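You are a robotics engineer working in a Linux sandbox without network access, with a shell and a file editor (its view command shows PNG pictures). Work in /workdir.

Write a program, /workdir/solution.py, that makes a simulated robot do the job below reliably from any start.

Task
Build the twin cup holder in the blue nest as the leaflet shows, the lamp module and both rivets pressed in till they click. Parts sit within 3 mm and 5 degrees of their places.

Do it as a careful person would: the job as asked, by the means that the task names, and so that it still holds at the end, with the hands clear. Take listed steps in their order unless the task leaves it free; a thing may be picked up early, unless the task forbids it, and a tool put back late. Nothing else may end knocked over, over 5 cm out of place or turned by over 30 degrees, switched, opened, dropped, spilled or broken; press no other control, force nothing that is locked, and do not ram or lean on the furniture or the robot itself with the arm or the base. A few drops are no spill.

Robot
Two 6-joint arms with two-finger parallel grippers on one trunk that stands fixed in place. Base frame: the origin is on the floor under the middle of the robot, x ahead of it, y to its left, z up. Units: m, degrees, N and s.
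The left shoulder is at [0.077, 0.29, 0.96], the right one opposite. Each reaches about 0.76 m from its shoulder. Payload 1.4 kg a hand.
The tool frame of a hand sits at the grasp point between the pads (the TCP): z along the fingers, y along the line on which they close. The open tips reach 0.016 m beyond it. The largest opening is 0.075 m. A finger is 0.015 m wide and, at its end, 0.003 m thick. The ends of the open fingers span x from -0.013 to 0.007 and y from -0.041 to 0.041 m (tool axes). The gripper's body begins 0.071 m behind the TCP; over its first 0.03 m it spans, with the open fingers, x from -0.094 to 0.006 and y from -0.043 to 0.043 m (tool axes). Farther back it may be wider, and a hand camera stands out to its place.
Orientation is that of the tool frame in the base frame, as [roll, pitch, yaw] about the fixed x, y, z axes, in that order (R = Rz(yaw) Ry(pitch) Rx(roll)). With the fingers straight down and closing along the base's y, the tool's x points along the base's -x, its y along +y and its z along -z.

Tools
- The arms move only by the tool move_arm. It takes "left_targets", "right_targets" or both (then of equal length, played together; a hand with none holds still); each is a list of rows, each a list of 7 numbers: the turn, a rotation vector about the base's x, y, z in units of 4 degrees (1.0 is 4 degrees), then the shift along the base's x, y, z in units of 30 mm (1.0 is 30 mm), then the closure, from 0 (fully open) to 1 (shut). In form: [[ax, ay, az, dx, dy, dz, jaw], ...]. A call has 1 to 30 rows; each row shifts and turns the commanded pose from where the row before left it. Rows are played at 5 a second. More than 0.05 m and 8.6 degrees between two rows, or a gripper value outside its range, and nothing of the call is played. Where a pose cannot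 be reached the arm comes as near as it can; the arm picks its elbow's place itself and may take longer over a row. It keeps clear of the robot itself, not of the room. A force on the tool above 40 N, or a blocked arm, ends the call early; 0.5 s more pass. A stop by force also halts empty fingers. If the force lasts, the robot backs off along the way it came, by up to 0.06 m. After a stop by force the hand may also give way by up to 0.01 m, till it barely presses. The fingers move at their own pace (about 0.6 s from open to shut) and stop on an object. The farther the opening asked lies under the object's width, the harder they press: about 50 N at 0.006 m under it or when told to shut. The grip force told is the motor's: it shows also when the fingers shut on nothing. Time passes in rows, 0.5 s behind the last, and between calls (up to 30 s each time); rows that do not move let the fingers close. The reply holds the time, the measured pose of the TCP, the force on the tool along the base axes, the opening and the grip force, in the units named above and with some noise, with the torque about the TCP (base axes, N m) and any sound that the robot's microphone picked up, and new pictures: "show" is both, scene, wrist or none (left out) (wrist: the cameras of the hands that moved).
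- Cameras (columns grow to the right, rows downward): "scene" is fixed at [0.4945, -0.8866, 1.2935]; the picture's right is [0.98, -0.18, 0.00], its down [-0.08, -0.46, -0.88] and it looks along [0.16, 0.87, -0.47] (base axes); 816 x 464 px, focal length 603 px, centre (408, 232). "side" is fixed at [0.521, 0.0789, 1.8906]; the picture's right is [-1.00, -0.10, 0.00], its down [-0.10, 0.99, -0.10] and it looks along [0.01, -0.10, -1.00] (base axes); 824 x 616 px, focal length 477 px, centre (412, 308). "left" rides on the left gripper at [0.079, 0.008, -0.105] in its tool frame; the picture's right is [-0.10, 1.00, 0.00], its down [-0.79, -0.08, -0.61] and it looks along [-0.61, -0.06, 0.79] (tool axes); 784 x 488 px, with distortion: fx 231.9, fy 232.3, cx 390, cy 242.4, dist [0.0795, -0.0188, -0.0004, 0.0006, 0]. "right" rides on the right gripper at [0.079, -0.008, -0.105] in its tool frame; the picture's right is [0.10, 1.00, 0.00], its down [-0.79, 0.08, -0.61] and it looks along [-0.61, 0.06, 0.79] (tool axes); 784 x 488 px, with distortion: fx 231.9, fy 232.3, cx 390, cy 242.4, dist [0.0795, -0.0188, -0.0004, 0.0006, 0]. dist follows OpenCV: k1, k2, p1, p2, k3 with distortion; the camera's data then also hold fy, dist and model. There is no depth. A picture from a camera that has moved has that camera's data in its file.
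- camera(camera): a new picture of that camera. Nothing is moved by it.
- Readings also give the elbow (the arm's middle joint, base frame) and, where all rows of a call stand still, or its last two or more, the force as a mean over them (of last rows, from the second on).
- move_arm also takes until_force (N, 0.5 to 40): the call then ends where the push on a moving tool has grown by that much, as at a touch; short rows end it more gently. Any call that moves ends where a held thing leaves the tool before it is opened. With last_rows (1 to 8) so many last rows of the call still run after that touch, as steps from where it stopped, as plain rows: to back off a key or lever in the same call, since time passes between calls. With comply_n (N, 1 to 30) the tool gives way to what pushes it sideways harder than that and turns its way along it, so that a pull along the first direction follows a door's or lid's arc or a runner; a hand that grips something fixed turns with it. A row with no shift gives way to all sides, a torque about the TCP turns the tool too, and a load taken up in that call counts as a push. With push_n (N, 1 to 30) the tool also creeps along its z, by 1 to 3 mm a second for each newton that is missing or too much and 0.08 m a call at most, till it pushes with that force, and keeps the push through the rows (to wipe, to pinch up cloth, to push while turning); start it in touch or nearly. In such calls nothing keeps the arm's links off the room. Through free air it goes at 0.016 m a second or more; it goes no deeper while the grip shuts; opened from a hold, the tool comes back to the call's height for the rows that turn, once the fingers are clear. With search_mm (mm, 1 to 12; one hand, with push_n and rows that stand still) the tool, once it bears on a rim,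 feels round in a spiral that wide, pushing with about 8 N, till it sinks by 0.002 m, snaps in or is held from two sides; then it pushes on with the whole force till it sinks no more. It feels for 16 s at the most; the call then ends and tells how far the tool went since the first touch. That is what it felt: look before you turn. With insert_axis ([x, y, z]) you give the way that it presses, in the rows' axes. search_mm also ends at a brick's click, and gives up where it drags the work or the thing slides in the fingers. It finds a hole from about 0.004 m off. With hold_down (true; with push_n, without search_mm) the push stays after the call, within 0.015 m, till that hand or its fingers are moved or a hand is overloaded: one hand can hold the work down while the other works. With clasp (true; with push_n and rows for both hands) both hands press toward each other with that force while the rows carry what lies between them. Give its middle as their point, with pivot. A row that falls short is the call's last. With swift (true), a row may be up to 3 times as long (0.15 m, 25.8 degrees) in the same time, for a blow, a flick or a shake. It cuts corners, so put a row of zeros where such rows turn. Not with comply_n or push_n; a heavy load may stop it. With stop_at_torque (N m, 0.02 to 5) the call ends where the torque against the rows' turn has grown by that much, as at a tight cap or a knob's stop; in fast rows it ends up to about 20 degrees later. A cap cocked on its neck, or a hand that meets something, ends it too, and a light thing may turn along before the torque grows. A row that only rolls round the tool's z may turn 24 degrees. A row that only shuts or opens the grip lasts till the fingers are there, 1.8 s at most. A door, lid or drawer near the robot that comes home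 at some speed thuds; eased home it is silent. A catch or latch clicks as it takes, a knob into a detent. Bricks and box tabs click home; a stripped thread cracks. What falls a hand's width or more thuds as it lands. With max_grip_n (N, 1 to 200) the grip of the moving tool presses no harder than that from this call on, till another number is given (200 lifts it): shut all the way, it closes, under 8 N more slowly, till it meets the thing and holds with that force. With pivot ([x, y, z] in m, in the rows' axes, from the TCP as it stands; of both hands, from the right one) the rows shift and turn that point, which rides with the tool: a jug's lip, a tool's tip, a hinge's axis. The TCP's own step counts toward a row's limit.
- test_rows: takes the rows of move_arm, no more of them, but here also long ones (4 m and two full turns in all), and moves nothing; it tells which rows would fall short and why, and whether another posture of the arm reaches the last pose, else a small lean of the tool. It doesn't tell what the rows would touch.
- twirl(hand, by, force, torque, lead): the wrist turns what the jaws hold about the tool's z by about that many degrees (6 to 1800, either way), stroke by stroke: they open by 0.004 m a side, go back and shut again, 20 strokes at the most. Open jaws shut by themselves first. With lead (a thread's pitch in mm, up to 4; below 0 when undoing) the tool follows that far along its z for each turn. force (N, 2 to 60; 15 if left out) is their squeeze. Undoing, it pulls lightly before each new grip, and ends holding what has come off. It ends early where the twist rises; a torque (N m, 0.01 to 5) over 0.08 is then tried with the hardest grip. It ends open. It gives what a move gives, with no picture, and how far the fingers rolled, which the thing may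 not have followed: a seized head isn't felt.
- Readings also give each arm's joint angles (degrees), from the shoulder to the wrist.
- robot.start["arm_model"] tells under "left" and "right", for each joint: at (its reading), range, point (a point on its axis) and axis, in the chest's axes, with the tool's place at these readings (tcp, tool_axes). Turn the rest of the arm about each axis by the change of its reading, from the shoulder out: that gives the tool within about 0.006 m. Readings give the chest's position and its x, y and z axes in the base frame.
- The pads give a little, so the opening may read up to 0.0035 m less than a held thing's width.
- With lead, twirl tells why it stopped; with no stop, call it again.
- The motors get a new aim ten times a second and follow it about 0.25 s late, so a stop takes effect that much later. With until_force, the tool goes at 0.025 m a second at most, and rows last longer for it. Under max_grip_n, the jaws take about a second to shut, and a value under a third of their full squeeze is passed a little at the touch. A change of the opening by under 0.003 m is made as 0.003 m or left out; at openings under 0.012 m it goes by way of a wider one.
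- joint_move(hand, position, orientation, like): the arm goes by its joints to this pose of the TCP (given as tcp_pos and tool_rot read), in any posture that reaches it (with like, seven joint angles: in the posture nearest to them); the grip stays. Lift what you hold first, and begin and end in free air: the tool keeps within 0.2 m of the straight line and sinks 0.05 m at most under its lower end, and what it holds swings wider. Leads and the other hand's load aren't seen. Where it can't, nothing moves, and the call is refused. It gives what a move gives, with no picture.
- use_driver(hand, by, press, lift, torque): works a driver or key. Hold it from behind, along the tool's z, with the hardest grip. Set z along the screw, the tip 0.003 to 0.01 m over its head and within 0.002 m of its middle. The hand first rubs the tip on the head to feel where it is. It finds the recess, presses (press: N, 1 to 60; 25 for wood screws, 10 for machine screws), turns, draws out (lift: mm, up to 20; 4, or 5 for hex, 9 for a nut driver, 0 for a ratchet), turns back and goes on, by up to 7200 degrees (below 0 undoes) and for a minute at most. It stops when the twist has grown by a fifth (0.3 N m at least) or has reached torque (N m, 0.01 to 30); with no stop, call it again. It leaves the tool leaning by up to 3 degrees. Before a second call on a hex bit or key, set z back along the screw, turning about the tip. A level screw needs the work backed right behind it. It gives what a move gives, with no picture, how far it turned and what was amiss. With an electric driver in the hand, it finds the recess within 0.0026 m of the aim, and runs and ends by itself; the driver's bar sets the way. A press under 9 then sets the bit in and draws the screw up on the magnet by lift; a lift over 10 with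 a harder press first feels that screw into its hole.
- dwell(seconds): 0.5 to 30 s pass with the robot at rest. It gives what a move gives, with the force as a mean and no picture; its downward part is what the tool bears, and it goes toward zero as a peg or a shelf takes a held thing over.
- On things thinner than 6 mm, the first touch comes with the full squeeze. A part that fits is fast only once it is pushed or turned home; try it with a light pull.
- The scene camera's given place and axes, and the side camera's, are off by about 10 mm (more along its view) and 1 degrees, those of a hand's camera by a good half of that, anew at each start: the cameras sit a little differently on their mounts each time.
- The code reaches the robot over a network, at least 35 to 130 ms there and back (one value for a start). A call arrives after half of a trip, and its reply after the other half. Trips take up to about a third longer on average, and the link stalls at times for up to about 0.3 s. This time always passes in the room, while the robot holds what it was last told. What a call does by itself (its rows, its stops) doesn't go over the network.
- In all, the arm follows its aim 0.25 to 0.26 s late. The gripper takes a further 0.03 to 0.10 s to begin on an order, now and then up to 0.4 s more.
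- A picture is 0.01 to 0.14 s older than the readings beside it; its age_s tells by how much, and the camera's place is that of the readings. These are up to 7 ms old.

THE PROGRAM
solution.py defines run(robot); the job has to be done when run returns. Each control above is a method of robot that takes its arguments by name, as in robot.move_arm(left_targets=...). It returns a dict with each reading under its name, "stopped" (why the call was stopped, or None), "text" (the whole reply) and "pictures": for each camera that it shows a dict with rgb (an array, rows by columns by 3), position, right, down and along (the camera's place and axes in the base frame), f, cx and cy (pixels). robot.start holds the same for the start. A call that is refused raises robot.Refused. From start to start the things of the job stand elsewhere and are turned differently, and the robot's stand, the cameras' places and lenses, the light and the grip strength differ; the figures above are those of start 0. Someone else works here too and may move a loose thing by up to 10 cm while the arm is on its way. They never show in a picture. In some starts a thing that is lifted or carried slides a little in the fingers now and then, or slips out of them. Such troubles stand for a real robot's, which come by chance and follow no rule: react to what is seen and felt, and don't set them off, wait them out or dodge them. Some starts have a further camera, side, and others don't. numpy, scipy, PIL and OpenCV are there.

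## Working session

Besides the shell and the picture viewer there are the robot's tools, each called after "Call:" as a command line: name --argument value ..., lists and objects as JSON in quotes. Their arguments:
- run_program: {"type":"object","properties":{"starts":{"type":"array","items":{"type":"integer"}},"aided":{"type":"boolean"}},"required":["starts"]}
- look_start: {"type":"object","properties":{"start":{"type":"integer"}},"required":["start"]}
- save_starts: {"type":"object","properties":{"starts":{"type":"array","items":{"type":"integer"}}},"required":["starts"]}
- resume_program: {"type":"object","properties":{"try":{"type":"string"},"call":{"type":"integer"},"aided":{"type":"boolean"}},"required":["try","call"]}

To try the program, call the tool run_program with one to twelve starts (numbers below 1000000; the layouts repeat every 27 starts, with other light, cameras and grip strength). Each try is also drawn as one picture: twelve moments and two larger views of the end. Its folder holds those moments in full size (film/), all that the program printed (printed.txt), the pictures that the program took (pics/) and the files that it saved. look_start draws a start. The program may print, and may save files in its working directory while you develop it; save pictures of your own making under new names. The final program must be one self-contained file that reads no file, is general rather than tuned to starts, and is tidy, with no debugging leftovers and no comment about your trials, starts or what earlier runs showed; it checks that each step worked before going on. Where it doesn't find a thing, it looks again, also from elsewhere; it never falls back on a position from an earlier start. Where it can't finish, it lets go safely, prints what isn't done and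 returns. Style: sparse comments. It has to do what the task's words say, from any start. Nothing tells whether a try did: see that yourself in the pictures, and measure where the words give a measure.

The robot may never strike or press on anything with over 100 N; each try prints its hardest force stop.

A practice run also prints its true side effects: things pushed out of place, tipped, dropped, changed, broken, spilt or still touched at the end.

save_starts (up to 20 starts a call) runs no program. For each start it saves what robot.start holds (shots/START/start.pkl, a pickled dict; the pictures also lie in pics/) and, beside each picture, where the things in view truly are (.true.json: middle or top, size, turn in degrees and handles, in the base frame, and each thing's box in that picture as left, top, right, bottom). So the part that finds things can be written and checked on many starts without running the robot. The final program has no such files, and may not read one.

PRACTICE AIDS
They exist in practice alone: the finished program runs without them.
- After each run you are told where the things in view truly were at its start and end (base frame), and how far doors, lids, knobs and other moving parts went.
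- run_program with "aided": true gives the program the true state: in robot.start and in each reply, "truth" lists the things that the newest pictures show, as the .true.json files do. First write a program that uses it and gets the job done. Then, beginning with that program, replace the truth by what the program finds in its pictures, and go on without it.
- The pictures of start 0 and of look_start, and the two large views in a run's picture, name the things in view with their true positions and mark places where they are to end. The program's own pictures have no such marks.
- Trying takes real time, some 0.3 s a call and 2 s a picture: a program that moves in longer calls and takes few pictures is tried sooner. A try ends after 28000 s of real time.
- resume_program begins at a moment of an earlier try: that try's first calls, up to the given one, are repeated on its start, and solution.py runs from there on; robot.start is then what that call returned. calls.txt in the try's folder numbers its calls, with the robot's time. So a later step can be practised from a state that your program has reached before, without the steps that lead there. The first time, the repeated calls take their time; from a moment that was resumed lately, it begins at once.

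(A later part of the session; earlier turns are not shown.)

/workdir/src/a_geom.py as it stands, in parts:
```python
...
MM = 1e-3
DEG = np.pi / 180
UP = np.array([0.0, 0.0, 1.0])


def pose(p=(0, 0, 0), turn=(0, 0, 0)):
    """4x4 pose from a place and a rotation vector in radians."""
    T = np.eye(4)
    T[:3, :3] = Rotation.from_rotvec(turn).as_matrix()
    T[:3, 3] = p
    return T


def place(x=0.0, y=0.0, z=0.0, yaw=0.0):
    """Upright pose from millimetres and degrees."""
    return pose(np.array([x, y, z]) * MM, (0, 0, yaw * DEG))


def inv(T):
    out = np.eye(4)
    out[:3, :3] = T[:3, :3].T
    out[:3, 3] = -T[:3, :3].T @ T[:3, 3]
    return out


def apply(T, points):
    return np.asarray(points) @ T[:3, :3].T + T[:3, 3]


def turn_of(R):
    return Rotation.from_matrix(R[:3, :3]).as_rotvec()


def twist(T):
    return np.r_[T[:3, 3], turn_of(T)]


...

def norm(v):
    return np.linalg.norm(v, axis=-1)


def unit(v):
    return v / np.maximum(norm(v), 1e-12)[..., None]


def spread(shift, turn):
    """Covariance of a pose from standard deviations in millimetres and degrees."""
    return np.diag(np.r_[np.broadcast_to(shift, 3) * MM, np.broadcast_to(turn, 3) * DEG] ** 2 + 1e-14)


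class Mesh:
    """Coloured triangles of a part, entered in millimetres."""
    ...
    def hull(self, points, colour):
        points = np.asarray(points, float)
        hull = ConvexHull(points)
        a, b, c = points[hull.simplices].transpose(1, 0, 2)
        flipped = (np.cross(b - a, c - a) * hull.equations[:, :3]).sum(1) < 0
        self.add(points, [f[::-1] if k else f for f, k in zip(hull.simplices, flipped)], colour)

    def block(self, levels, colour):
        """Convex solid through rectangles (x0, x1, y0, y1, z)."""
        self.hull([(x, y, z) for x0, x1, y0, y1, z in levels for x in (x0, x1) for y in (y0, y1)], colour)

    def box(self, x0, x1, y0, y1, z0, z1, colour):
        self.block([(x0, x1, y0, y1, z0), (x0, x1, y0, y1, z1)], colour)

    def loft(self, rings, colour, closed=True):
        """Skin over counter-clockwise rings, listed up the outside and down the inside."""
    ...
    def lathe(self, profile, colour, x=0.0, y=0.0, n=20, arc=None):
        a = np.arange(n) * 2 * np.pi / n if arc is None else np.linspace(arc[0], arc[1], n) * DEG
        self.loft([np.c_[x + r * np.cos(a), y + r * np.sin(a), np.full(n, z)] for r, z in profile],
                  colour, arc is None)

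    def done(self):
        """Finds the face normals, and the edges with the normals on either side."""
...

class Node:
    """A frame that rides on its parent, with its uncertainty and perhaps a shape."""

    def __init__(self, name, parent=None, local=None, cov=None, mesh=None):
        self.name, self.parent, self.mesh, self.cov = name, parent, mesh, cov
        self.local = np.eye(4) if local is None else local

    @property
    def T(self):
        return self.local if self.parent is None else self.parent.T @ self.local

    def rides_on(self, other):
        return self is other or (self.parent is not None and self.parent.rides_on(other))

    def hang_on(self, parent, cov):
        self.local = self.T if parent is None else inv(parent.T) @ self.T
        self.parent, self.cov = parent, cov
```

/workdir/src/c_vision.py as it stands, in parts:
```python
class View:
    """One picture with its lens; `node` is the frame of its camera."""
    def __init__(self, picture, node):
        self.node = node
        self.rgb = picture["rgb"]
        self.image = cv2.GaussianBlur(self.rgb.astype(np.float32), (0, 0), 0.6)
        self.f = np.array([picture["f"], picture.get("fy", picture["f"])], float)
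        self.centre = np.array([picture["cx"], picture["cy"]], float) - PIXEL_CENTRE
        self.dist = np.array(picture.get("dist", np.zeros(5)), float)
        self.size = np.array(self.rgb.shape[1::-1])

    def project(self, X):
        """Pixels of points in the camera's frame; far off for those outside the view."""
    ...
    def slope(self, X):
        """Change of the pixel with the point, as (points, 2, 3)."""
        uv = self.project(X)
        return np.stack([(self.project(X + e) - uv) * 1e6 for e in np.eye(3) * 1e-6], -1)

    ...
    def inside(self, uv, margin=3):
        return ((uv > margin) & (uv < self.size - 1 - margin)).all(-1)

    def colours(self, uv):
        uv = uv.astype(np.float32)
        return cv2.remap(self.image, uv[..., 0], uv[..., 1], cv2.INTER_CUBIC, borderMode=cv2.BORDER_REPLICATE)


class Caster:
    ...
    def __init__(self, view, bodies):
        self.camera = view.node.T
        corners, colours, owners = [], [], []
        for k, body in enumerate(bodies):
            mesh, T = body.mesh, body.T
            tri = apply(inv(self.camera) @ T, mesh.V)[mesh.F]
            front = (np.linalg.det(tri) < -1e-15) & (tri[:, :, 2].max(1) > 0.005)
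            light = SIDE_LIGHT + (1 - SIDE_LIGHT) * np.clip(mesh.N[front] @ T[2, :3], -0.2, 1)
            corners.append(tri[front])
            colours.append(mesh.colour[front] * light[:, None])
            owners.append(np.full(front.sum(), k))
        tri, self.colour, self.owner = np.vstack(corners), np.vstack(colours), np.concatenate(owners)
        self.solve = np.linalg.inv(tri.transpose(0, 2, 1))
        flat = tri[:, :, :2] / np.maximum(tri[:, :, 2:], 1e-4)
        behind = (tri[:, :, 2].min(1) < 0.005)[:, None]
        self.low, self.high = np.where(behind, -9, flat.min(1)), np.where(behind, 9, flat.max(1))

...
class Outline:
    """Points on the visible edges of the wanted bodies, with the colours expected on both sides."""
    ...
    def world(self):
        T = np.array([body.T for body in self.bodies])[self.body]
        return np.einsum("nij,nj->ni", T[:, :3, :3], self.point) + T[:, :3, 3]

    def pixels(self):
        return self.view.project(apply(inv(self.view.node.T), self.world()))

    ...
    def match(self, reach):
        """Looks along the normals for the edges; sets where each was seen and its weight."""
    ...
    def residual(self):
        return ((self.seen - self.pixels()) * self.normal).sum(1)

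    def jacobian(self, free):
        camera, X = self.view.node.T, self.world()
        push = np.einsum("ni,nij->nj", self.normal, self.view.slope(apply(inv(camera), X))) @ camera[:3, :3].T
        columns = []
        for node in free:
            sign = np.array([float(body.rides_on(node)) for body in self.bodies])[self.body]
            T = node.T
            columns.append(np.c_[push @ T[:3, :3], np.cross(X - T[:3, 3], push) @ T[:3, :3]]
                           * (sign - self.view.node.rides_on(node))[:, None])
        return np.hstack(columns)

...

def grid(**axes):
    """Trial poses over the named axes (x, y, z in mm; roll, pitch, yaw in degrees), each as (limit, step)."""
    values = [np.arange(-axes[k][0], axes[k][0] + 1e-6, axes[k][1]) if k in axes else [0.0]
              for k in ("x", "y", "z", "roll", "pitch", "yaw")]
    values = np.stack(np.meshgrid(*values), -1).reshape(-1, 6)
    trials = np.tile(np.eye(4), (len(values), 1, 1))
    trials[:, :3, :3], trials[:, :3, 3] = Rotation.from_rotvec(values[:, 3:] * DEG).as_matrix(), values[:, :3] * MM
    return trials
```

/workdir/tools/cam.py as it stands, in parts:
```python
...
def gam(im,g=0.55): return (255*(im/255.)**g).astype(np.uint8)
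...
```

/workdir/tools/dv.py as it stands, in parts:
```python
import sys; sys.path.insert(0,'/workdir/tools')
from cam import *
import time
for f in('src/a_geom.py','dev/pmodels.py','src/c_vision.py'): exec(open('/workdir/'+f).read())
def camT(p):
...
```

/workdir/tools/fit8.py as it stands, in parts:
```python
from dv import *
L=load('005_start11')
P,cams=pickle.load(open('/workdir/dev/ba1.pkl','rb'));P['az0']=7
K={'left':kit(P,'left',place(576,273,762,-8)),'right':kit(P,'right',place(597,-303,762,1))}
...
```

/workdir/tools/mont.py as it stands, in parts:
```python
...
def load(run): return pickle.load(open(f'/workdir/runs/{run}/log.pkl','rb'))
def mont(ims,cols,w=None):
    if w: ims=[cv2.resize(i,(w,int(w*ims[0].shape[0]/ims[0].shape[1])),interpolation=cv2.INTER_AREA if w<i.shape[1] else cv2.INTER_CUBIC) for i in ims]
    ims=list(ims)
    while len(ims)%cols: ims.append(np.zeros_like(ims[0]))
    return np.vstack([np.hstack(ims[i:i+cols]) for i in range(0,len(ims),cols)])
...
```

View /workdir/v/m.png

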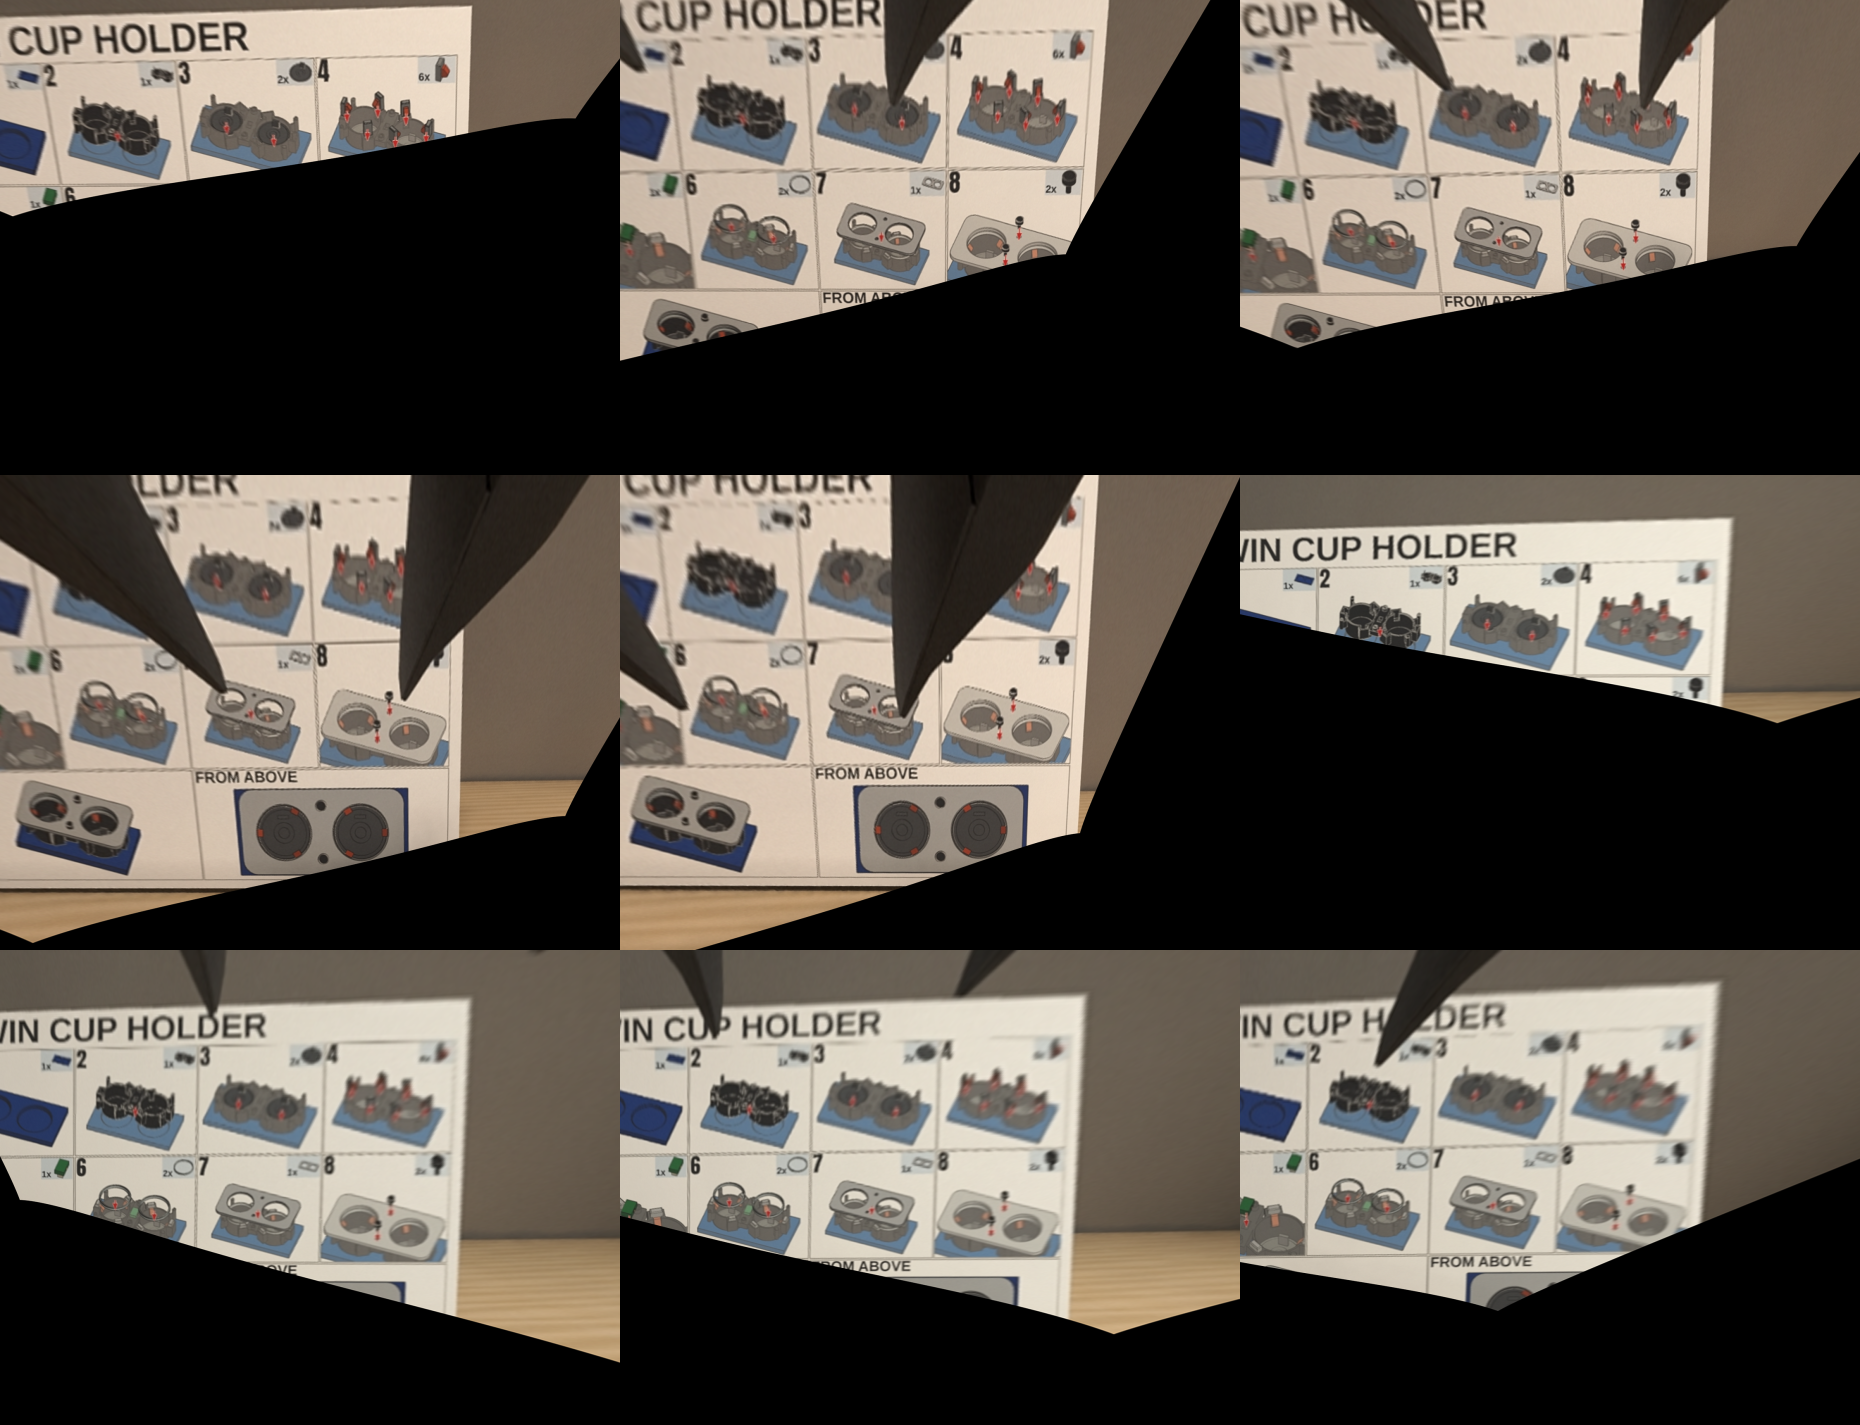

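```bash
cd /workdir/tools && cat > /tmp/z.py <<'EOF'
import sys; sys.path.insert(0,'/workdir/tools')
from dv import *
L=load('005_start11')
P,cams=pickle.load(open('/workdir/dev/ba1.pkl','rb'))
K={'left':place(576,273,762,-8),'right':place(597,-303,762,1)}
ims=[]
for i,T in cams:
  if i in (2,3,6,9,21,24,26,28,32):
    l=L[i];v=View(l['pic'],None)
    x,y=np.meshgrid(np.arange(80,-270,-.6),np.arange(140,-140,-.6),indexing='ij')
    X=apply(inv(T)@K[l['cam']],np.stack([x,y,x*0+5],-1)/1000)
    im=gam(np.clip(v.colours(v.project(X)),0,255).astype(np.uint8))[:,:,::-1].copy();cv2.putText(im,str(i),(5,20),0,.7,(0,255,255),2);ims.append(im)
cv2.imwrite('/workdir/v/m.png',mont(ims[:4]+ims[4:6]+ims[7:],4))
EOF
python3 /tmp/z.py
```

```text
(no output)
```

View /workdir/v/m.png

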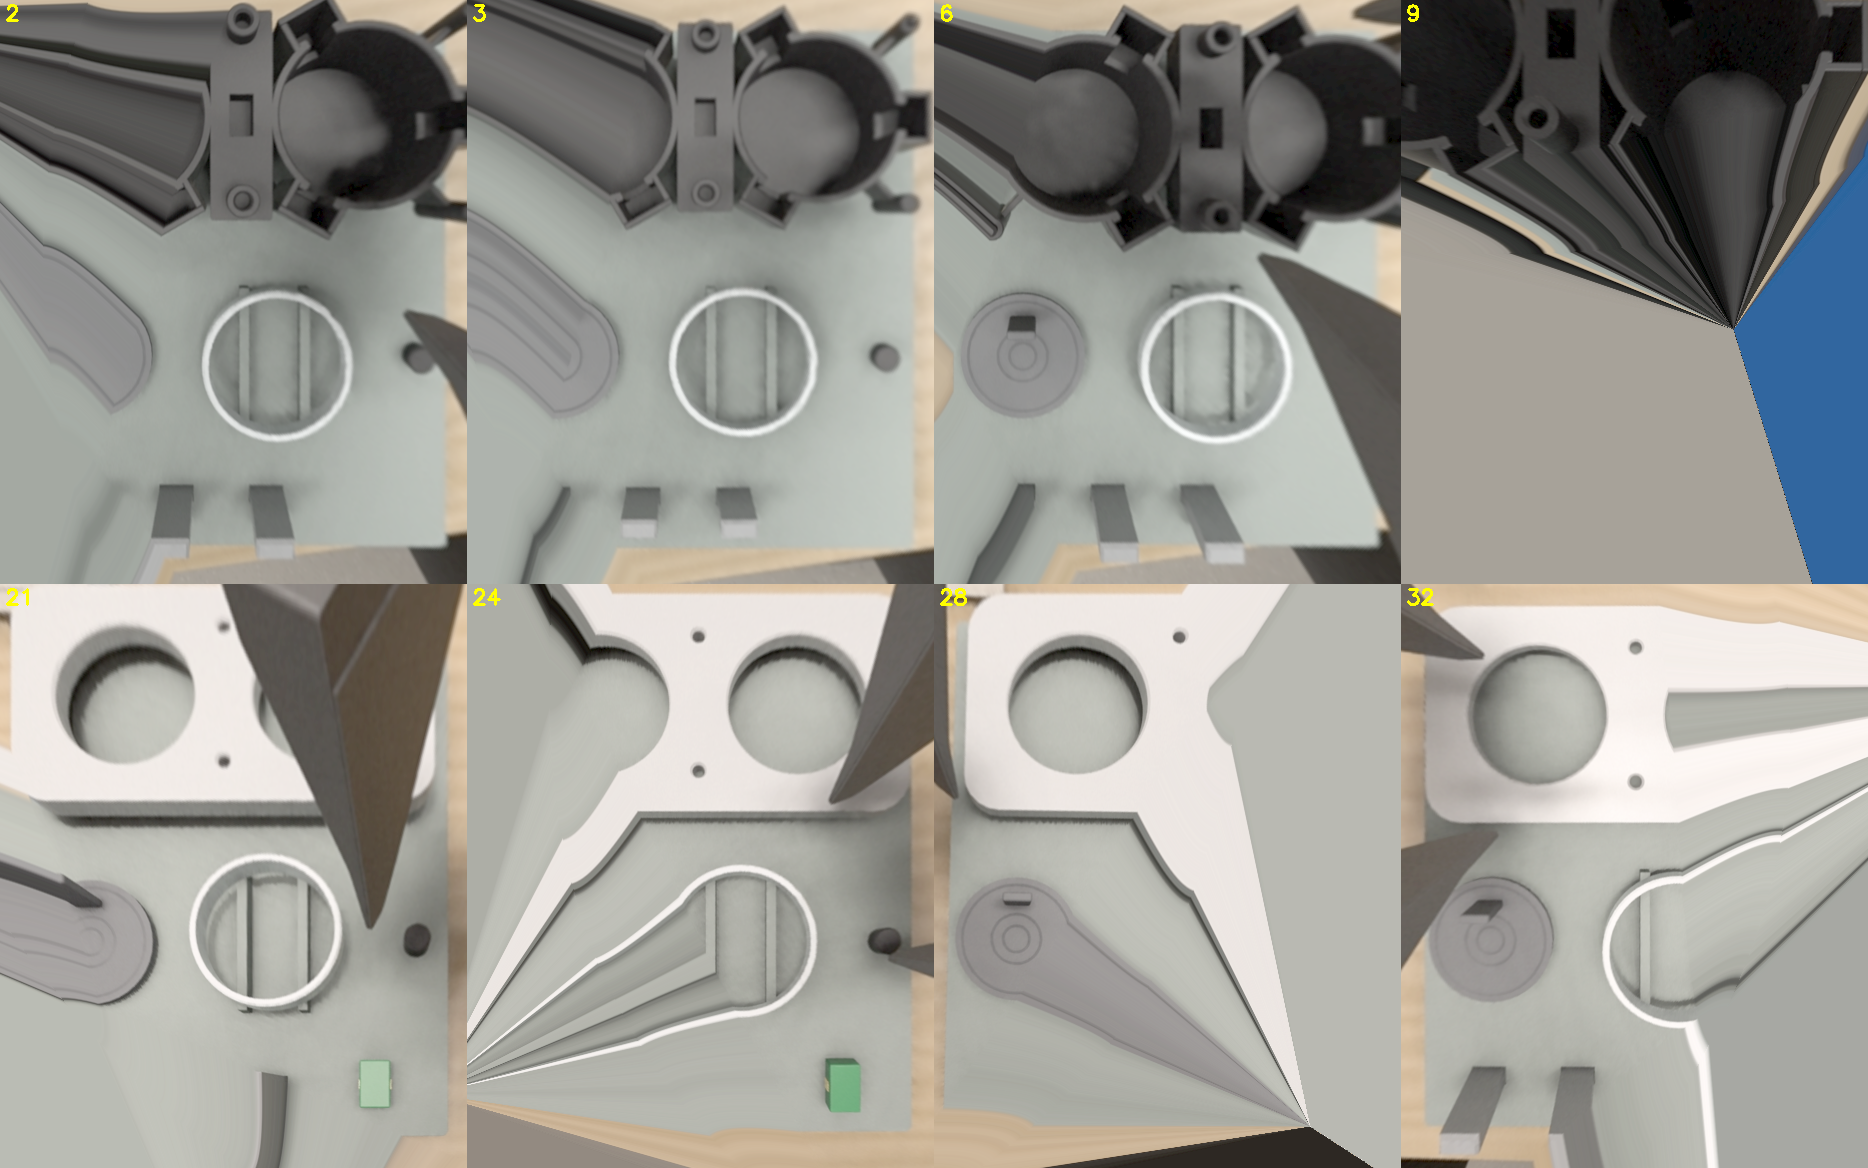

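```bash
cd /workdir && mkdir -p old && cp -r src old/src1 && sed -i "s#'src/a_geom.py','dev/pmodels.py','src/c_vision.py'#'old/src1/a_geom.py','dev/pmodels.py','old/src1/c_vision.py'#" tools/dv.py && python3 - <<'EOF'
s=open('src/a_geom.py').read()
s='''"""Builds the twin cup holder: parts are found by fitting their shapes to the hand cameras' pictures."""
'''+s
s=s.replace('''def apply(T, points):''','''def raised(T, height):
    return place(z=height) @ T


def apply(T, points):''')
s=s.replace('''def norm(v):''','''def lean_of(T):
    return np.arccos(np.clip(T[2, 2], -1, 1)) / DEG


def adjoint(T):
    R = T[:3, :3]
    return np.block([[R, np.cross(T[:3, 3], R.T).T], [np.zeros((3, 3)), R]])


def norm(v):''')
s=s.replace(" ** 2 + 1e-14)"," ** 2)")
s=s[:s.index('class Node')]+'''class Node:
    """A frame that rides on its parent and may have a shape."""

    def __init__(self, name, parent=None, local=None, mesh=None):
        self.name, self.parent, self.mesh = name, parent, mesh
        self.local = np.eye(4) if local is None else local

    @property
    def T(self):
        return self.local if self.parent is None else self.parent.T @ self.local

    def lineage(self):
        return [self] + ([] if self.parent is None else self.parent.lineage())

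    def pose_in(self, other):
        return inv(other.T) @ self.T

    def hang_on(self, parent):
        self.local = self.T if parent is None else self.pose_in(parent)
        self.parent = parent
'''
s=s.replace("UP = np.array([0.0, 0.0, 1.0])\n","")
open('src/a_geom.py','w').write(s)
EOF
cat > src/b_models.py <<'EOF'


# Shapes in millimetres: x points away from the robot, y along the holder, z up from the face a part rests on.
TABLE_Z = 0.74
TRAY_TOP, TRAY_FRONT, TRAY_BACK, TRAY_SIDE = 22, -252, 64, 130
NEST_X, NEST_Y, NEST_TOP, RECESS_R, RECESS_Z = 62, 125, 18, 43.3, 10
WELL_Y, WELL_R, WALL_R, FLOOR_Z, RIM_Z = 56, 39.1, 42.65, 4, 57.8
POCKET_R, POCKET_Z, POCKET_ANGLES = 48.4, 23, (90, 210, 330)
BOSS_X, POST_Z, PLATE_THICK = 38, 67.2, 8

WOOD, WALL, TRAY, BLUE = (185, 150, 112), (100, 90, 80), (118, 124, 113), (20, 70, 160)
BLACK, GREY, WHITE, RUBBER = (40, 40, 41), (148, 143, 141), (222, 215, 210), (94, 91, 90)
ORANGE, GREEN, STEEL = (175, 68, 34), (64, 134, 76), (64, 60, 56)


def rounded(x0, x1, y0, y1, r):
    a = np.linspace(0, 90, 5) * DEG
    corners = ((x1 - r, y1 - r), (x0 + r, y1 - r), (x0 + r, y0 + r), (x1 - r, y0 + r))
    return [(x + r * np.cos(b), y + r * np.sin(b)) for k, (x, y) in enumerate(corners) for b in a + k * np.pi / 2]


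def twin_slab(half_x, half_y, corner, thick, hole, colour):
    """Slab with a hole of the given (radius, z) profile at each well."""
    a = np.linspace(0, 90, 7) * DEG
    side = [(half_x, y) for y in np.linspace(0, half_y - corner, 8)[:-1]]
    side += list(zip(half_x - corner + corner * np.cos(a), half_y - corner + corner * np.sin(a)))
    edge = np.array([(x, 0) for x in np.linspace(-half_x, half_x, 12)[1:-1]] + side
                    + [(x, half_y) for x in np.linspace(half_x - corner, corner - half_x, 8)[1:-1]]
                    + [(-x, y) for x, y in side[::-1]])
    b = np.arctan2(-WELL_Y, edge[0, 0]) + np.arange(len(edge)) * 2 * np.pi / len(edge)
    mesh = Mesh()
    for yaw in (0, 180):
        mesh.at = place(yaw=yaw)
        mesh.loft([np.c_[edge, np.full(len(b), z)] for z in (0, thick)]
                  + [np.c_[r * np.cos(b), WELL_Y + r * np.sin(b), np.full(len(b), z)] for r, z in hole], colour)
    return mesh


def tray_mesh():
    mesh = Mesh()
    mesh.hull([(x, y, z) for x, y in rounded(TRAY_FRONT, TRAY_BACK, -TRAY_SIDE, TRAY_SIDE, 6)
               for z in (-TRAY_TOP, 0)], TRAY)
    for y in (-42, -6):
        mesh.box(-179, -89, y - 2.5, y + 2.5, 0, 7, TRAY)
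    return mesh.done()


def nest_mesh():
    hole = [(RECESS_R + 1.5, NEST_TOP), (RECESS_R, NEST_TOP - 1.5), (RECESS_R, RECESS_Z), (0, RECESS_Z), (0, 0)]
    return twin_slab(NEST_X, NEST_Y, 0.01, NEST_TOP, hole, BLUE).done()


def housing_mesh():
    mesh = Mesh()
    for yaw in (0, 180):
        for angle in POCKET_ANGLES:
            mesh.at = place(yaw=yaw) @ place(y=WELL_Y, yaw=angle)
            mesh.lathe([(WALL_R, 30), (WALL_R, RIM_Z), (WELL_R, RIM_Z), (WELL_R, 30)], BLACK, n=11, arc=(9.5, 110.5))
            mesh.box(54.1, 56.9, -13.4, 13.4, POCKET_Z - 2, RIM_Z, BLACK)
            mesh.box(WELL_R + 1, 56.9, -13.4, 13.4, POCKET_Z - 2, POCKET_Z, BLACK)
            for s in (-1, 1):
                mesh.box(WELL_R - 0.5, 56.9, s * 10.6, s * 13.4, POCKET_Z - 2, RIM_Z, BLACK)
        mesh.at = place(yaw=yaw)
        mesh.lathe([(0, 0), (WALL_R, 0), (WALL_R, 30), (WELL_R, 30), (WELL_R, FLOOR_Z), (0, FLOOR_Z)],
                   BLACK, y=WELL_Y, n=36)
        mesh.box(9.35, 47, -13.9, 13.9, 40, RIM_Z, BLACK)
        mesh.box(-9.35, 9.35, 5.33, 13.9, 40, RIM_Z, BLACK)
        mesh.lathe([(6.85, RIM_Z), (6.85, POST_Z), (3.2, POST_Z), (3.2, RIM_Z)], BLACK, x=BOSS_X, n=14)
        for x in (-43, 43):
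            mesh.lathe([(0, 30), (4.9, 30), (4.9, POST_Z), (0, POST_Z)], BLACK, x=x, y=97.1, n=12)
        mesh.lathe([(0, POST_Z), (2.4, POST_Z), (2.4, 71.5), (1.2, 73), (0, 73)], BLACK, x=-43, y=97.1, n=10)
    mesh.box(-9.35, 9.35, -5.33, 5.33, 40, 45, BLACK)
    return mesh.done()


def mat_mesh():
    mesh = Mesh()
    mesh.lathe([(0, 0), (37.5, 0), (37.5, 4.1), (0, 4.1)], RUBBER, n=48)
    mesh.box(20.3, 24.7, -7.5, 7.5, 4.1, 23.4, RUBBER)
    return mesh.done()


def finger_mesh():
    mesh = Mesh()
    mesh.block([(-3.5, 3.5, -8.4, 8.4, 0), (-5, 5, -10, 10, 1.6), (-5, 5, -10, 10, 42.5), (-3.5, 3.5, -8.4, 8.4, 44.1)],
               GREY)
    mesh.hull([(-x, y, z) for y in (-5.4, 5.4) for x, z in ((5, 8), (17.1, 21.7), (9.2, 32), (5, 32))], ORANGE)
    return mesh.done()


def lamp_mesh():
    mesh = Mesh()
    mesh.box(-13.85, 13.85, -8.8, 8.8, 0, 9.4, GREEN)
    mesh.block([(-7.5, 7.5, -3.5, 3.5, -12), (-8.8, 8.8, -4.8, 4.8, -10.5), (-8.8, 8.8, -4.8, 4.8, 0)], BLACK)
    return mesh.done()


def ring_mesh():
    mesh = Mesh()
    mesh.lathe([(42.65, 0), (42.65, 8.8), (39, 8.8), (39, 0)], WHITE, n=48)
    return mesh.done()


def plate_mesh():
    mesh = twin_slab(61, 119, 20.4, PLATE_THICK, [(40.6, PLATE_THICK), (39.5, PLATE_THICK - 1.1), (39.5, 0)], WHITE)
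    for x in (-BOSS_X, BOSS_X):
        mesh.lathe([(0, PLATE_THICK), (4.6, PLATE_THICK), (4.6, PLATE_THICK + 0.05), (0, PLATE_THICK + 0.05)],
                   STEEL, x=x, n=14)
    return mesh.done()


def rivet_mesh():
    mesh = Mesh()
    mesh.lathe([(0, -18), (1.8, -18), (3, -16), (3, 0), (8, 0), (8, 9.1), (6.9, 10.2), (0, 10.2)], BLACK)
    return mesh.done()


def jaw_mesh(side):
    """One finger of a gripper in tool axes, its pad at y = 0."""
    sections = ((-60, -66, 3.5, 26.4), (-48.7, -56.8, 3.16, 23.2), (-33.7, -43, 2.29, 16.95), (-17.7, -29.5, 1.27, 10),
                (-5.7, -23.8, 0.56, 6.38), (4.3, -14.6, 0.05, 4.85), (16, -4.6, 0.1, 2.75))
    rings = [np.array([(back, inner, z), (6.4, inner, z), (6.4, outer, z), (back, inner + 1, z)])[::side] * [1, side, 1]
             for z, back, inner, outer in sections]
    mesh = Mesh()
    mesh.loft([np.tile(rings[0].mean(0), (4, 1))] + rings + [np.tile(rings[-1].mean(0), (4, 1))], STEEL)
    return mesh.done()


def palm_mesh():
    mesh = Mesh()
    mesh.box(-94, 9, -66, 66, -190, -50, STEEL)
    return mesh.done()
EOF
python3 - <<'EOF'
s=open('/workdir/src/c_vision.py').read()
s=s.replace("- PIXEL_CENTRE","- 0.5").replace("light = SIDE_LIGHT + (1 - SIDE_LIGHT) *","light = 0.36 + 0.64 *")
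s=s[:s.index('    def jacobian(self, free)')]+'''    def normal_equations(self, scale):
        """Information matrix and gradient for the twists of the bodies, each in its own frame."""
        camera, r = self.view.node.T, self.residual()
        push = np.einsum("ni,nij->nj", self.normal, self.view.slope(apply(inv(camera), self.world()))) @ camera[:3, :3].T
        weight = self.quality * self.trust / (1 + (r / scale) ** 2) ** 2 / (1 + 0.3 * scale ** 2)
        H, g = np.zeros((6 * len(self.bodies),) * 2), np.zeros(6 * len(self.bodies))
        for k, body in enumerate(self.bodies):
            mine, slot = self.body == k, slice(6 * k, 6 * k + 6)
            along = push[mine] @ body.T[:3, :3]
            J = np.c_[along, np.cross(self.point[mine], along)]
            H[slot, slot], g[slot] = J.T @ (J * weight[mine, None]), J.T @ (weight * r)[mine]
        return H, g

    def agreement(self, *bodies):
        """Count of the bodies' expected edge points, and the share of them that was seen in place."""
        mine = np.isin(self.body, [k for k, body in enumerate(self.bodies) if body in bodies])
        hit = (self.quality > 0.2) & (np.abs(self.residual()) < 1.0)
        return self.trust[mine].sum(), self.trust[mine & hit].sum() / (self.trust[mine].sum() + 1e-9)


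class Belief:
    """Joint Gaussian estimate of all uncertain frames: joint offsets, camera mounts, trays and parts."""

    def __init__(self):
        self.slots, self.cov, self.bodies = {}, np.zeros((0, 0)), []

    def node(self, name, parent=None, local=None, cov=None, mesh=None):
        node = Node(name, parent, local, mesh)
        if mesh is not None:
            self.bodies.append(node)
        if cov is not None:
            self.slots[node] = slice(len(self.cov), len(self.cov) + 6)
            self.cov = np.pad(self.cov, (0, 6))
            self.loosen(node, cov)
        return node

    def loosen(self, node, cov):
        self.cov[self.slots[node], self.slots[node]] += cov

    def reset(self, node, cov):
        self.cov[self.slots[node]] = self.cov[:, self.slots[node]] = 0
        self.loosen(node, cov)

    def state(self):
        return [node.local for node in self.slots], self.cov.copy()

    def restore(self, state):
        for node, local in zip(self.slots, state[0]):
            node.local = local
        self.cov = state[1].copy()

    def lever(self, body, camera):
        """How the body's pose, as the camera sees it, changes with the state."""
        A, to_body = np.zeros((6, len(self.cov))), inv(body.T)
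        for sign, frame in ((1, body), (-1, camera)):
            for node in frame.lineage():
                if node in self.slots:
                    A[:, self.slots[node]] += sign * adjoint(to_body @ node.T)
        return A

    def fuse(self, view, wanted, reaches=(8, 5, 3, 2, 1.5)):
        """Corrects the estimate till the wanted bodies' outlines lie on the picture's edges."""
        means, drawn = self.state()[0], None
        for reach in reaches:
            if drawn is None or (len(drawn) and np.percentile(norm(outline.pixels() - drawn), 95) > 1.5):
                outline = Outline(view, self.bodies, wanted)
                drawn = outline.pixels()
            outline.match(reach)
            A = np.vstack([self.lever(body, view.node) for body in wanted])
            gain, shift = self.cov @ A.T, np.concatenate([twist(inv(m) @ n.local) for n, m in zip(self.slots, means)])
            for _ in range(3):
                H, g = outline.normal_equations(0.3 * reach)
                mix = np.linalg.inv(np.eye(len(H)) + H @ A @ gain)
                shift = gain @ mix @ (g + H @ A @ shift)
                for (node, slot), mean in zip(self.slots.items(), means):
                    node.local = mean @ pose(shift[slot][:3], shift[slot][3:])
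        self.cov = self.cov - gain @ mix @ H @ gain.T
        self.cov = (self.cov + self.cov.T) / 2
        return outline

    def sweep(self, view, wanted, node, trials, blur=2):
        """Moves the node by that trial pose (in its own frame) at which most edges fit; returns their share."""
        outline = Outline(view, self.bodies, wanted, gap=4.0)
        if len(outline.point) < 8:
            return 0.0
        use = slice(None, None, len(outline.point) // 300 + 1)
        X, normal, trust = outline.world()[use], outline.normal[use], outline.trust[use]
        expected = unit(outline.after - outline.before)[use].astype(np.float32)
        moves = node.T @ trials @ inv(node.T)
        moves = inv(view.node.T) @ (np.linalg.inv(moves) if node in view.node.lineage() else moves)
        soft, scores = cv2.GaussianBlur(view.image, (0, 0), blur), []
        for some in np.array_split(moves.astype(np.float32), len(moves) // 1000 + 1):
            uv = view.project(X.astype(np.float32) @ some[:, :3, :3].transpose(0, 2, 1) + some[:, None, :3, 3])
            before, after = (cv2.remap(soft, (uv + s * normal).astype(np.float32), None, cv2.INTER_LINEAR)
                             for s in (-blur, blur))
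            rise = ((after - before) * expected).sum(-1)
            fit = np.tanh(4 * rise / (np.maximum(norm(after), norm(before)) + 20)) * np.abs(rise) / (norm(after - before) + 1)
            scores.append((fit * view.inside(uv)) @ trust)
        scores = np.concatenate(scores)
        node.local = node.local @ trials[scores.argmax()]
        return scores.max() / trust.sum()


'''+s[s.index('def grid('):]
open('/workdir/src/c_vision.py','w').write(s)
EOF
cat > src/d_arm.py <<'EOF'


PAD = np.array([0, 0, 11]) * MM
# The joints stick, so every fine pose is approached with each joint running the same way.
SENSE = np.array([1, 1, 1, -1, 1, 1])
RUN_UP = np.array([1.8, 1.0, 1.6, 1.2, 2.0, 2.2])
LAG = np.array([0.27, 0.65, 0.45, 0.67, 0.51, 0.59])
CLEAR_Z = 0.85


def tool_pose(point, azimuth, tilt):
    """Tool pose with the pads at the point (mm), the fingers leaning by tilt towards the azimuth."""
    return place(*point, azimuth) @ pose(turn=(0, np.pi - tilt * DEG, 0)) @ pose(-PAD)


def spin(angles):
    T = np.tile(np.eye(4), (len(angles), 1, 1))
    T[:, 0, 0] = T[:, 1, 1] = np.cos(angles * DEG)
    T[:, 1, 0] = np.sin(angles * DEG)
    T[:, 0, 1] = -T[:, 1, 0]
    return T


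class Hand:
    """One arm: its kinematics with their learnt errors, and the rows waiting to be played."""

    def __init__(self, name, start, belief):
        self.name, self.belief, self.side = name, belief, 1 if name == "left" else -1
        model, chest = start["arm_model"][name], np.array(start["chest position"])
        self.joints = np.flatnonzero(norm(np.array(model["axis"])) > 0.5)
        self.zero, self.range = np.array(model["at"])[self.joints], np.array(model["range"])[self.joints]
        frames = [pose(chest + model["point"][k], Rotation.align_vectors([model["axis"][k]], [[0, 0, 1]])[0].as_rotvec())
                  for k in self.joints]
        frames.append(pose(chest + model["tcp"], turn_of(np.array(model["tool_axes"]).T)))
        self.links = [inv(a) @ b for a, b in zip([np.eye(4)] + frames, frames)]
        self.bones, self.errors = [Node("bone")], []
        for _ in self.joints:
            self.errors.append(belief.node("joint", self.bones[-1], cov=spread(0.3, (0.05, 0.05, 2.0))))
            self.bones.append(Node("bone", self.errors[-1]))
        self.tool = belief.node("tool", self.bones[-1], cov=spread(1, 0.2))
        self.grip = belief.node("grip", self.tool, pose(PAD), spread(0, 0))
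        self.jaws = [belief.node("jaw", self.tool, mesh=jaw_mesh(s)) for s in (1, -1)]
        belief.node("palm", self.tool, mesh=palm_mesh())
        self.read(start)
        picture = start["pictures"][name]
        mount = pose(picture["position"], turn_of(np.array([picture[k] for k in ("right", "down", "along")]).T))
        self.camera = belief.node("camera", self.tool, inv(self.reading) @ mount, spread(5, 0.4))
        self.aim, self.last, self.lead = self.reading, self.q, SENSE * LAG
        self.rows, self.closure, self.held, self.goal = [], 1 - self.gap / 75, None, None

    def read(self, reply):
        self.reading = pose(reply[self.name + "_tcp_pos"],
                            Rotation.from_euler("xyz", reply[self.name + "_tool_rot"], degrees=True).as_rotvec())
        self.q = self.solve([self.reading], np.array(reply[self.name + "_joint angles"])[self.joints], True)[0][0]
        self.gap, self.force = reply[self.name + "_finger_gap"] / MM, np.array(reply[self.name + "_ft_force"])
        for bone, turn, link in zip(self.bones, spin(np.r_[0, self.q - self.zero]), self.links):
            bone.local = turn @ link
        for jaw, s in zip(self.jaws, (1, -1)):
            jaw.local = place(y=s * self.gap / 2)

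    def forward(self, q, as_read=False):
        """Tool poses and Jacobians for rows of joint readings: the true ones, or those the robot would tell."""
        links = self.links if as_read else [a @ e.local for a, e in zip(self.links, self.errors + [self.tool])]
        T, frames = np.tile(links[0], (len(q), 1, 1)), []
        for angles, link in zip((q - self.zero).T, links[1:]):
            frames.append(T)
            T = T @ spin(angles) @ link
        axes, points = (np.stack([F[:, :3, k] for F in frames], -1) for k in (2, 3))
        return T, np.concatenate([np.cross(axes, T[:, :3, 3:] - points, axis=1), axes], 1)

    def solve(self, poses, seed=(0, 40, 80, 30, 90, 0), as_read=False):
        """Joint readings for the tool poses, and how far (m) each stays off."""
        poses, weight = np.array(poses), np.array([1, 1, 1, 0.2, 0.2, 0.2])
        q = np.zeros((len(poses), 6)) + seed
        low = np.maximum(self.range[:, 0], [-180, -180, 20, -180, -180, -180])
        for _ in range(40):
            T, J = self.forward(q, as_read)
            turn = Rotation.from_matrix(poses[:, :3, :3] @ T[:, :3, :3].transpose(0, 2, 1)).as_rotvec()
            error, J = np.c_[poses[:, :3, 3] - T[:, :3, 3], turn] * weight, J * weight[:, None]
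            if norm(error).max() < 2e-6:
                break
            across = J.transpose(0, 2, 1)
            step = np.linalg.solve(across @ J + 1e-5 * np.eye(6), across @ error[:, :, None])[:, :, 0] / DEG
            q = np.clip(q + step / np.maximum(1, np.abs(step).max(1) / 20)[:, None], low, self.range[:, 1])
        return q, norm(error)

    def room(self, poses):
        """Degrees left to the nearest joint limit or to a stretched elbow at each pose."""
        q, off = self.solve(poses)
        room = np.minimum(q - self.range[:, 0], self.range[:, 1] - q).min(1)
        return np.minimum(room, (q[:, 2] - 34) / 1.5) - off / MM

    def queue(self, joints):
        for q, T in zip(joints, self.forward(np.array(joints), True)[0]):
            turn, shift = turn_of(T @ inv(self.aim)) / (4 * DEG), (T[:3, 3] - self.aim[:3, 3]) / (30 * MM)
            parts = int(max(norm(turn) / 2.1, norm(shift) / 1.6)) + 1
            self.rows += [[*map(float, np.r_[turn, shift] / parts), float(self.closure)]] * parts
            self.aim, self.last = T, q

    def pause(self, rows=1):
        self.queue([self.last] * rows)

    def open_to(self, gap):
        self.closure = np.clip(1 - gap / 75, 0, 1)

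    def steps(self, a, b, step):
        return int(max(norm(b[:3, 3] - a[:3, 3]) / (step * MM), norm(turn_of(b @ inv(a))) / (7.5 * DEG))) + 1

    def slide(self, goal, step=15):
        """Straight move from the commanded pose."""
        here = self.forward([self.last - self.lead])[0][0]
        shift, turn = goal[:3, 3] - here[:3, 3], turn_of(goal @ inv(here))
        path = [pose(here[:3, 3] + t * shift, t * turn) @ pose(turn=turn_of(here))
                for t in np.linspace(0, 1, self.steps(here, goal, step) + 1)[1:]]
        self.queue(self.solve(path, self.last)[0] + self.lead)

    def hang(self):
        """How far the fingers or what they hold reach below the tool point."""
        if self.held is None:
            return 0.02
        return max(0.02, self.tool.T[2, 3] - apply(self.held.T, self.held.mesh.V)[:, 2].min())

    def travel(self, goal, floor=CLEAR_Z):
        """Goes up, across above the floor and down to the goal."""
        self.tool.local, self.goal = np.eye(4), None
        self.belief.reset(self.tool, spread((1.2, 1.2, 1.2), 0.25))
        level = floor + self.hang()
        here = self.forward([self.last - self.lead])[0][0]
        if here[2, 3] < level:
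            self.slide(raised(here, (level - here[2, 3]) / MM), 22)
            self.pause()
        over = raised(goal, max(0, level - goal[2, 3]) / MM)
        a, b = self.last - self.lead, self.solve([over])[0][0]
        count = max(self.steps(here, over, 40), int(np.abs(b - a).max() / 9) + 1)
        seeds = a + np.linspace(0, 1, count + 1)[1:, None] * (b - a)
        path = self.forward(seeds)[0]
        path[:, 2, 3] = np.maximum(path[:, 2, 3], level)
        self.queue(self.solve(path, seeds)[0] + self.lead)
        if over[2, 3] > goal[2, 3] + 5 * MM:
            self.pause()
            self.slide(goal, 25)

    def settle(self, goal, height=22):
        """Comes down on the goal from above, the joints run up so that their lag is known."""
        heights = np.array([1, 1, 0.85, 0.6, 0.33, 0.14, 0.04, 0]) * height
        run_up = np.array([1, 1, 0.55, 0.22, 0.06, 0, 0, 0])[:, None] * RUN_UP * SENSE
        q = self.solve([raised(goal, h) for h in heights], self.last)[0]
        self.queue(q + self.lead - run_up)
        self.goal = q[-1]

    def learn(self):
        """Takes what the last approach fell short by into the lead."""
        if self.goal is not None:
            short = self.goal - self.q
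            self.lead = np.clip(self.lead + short * np.where(np.abs(short) > 0.3, 0.8, 0.5), -4, 4)
        self.goal = None

    def resync(self):
        self.rows, self.aim, self.last, self.goal = [], self.reading, self.q, None
EOF
```

```text
(no output)
```

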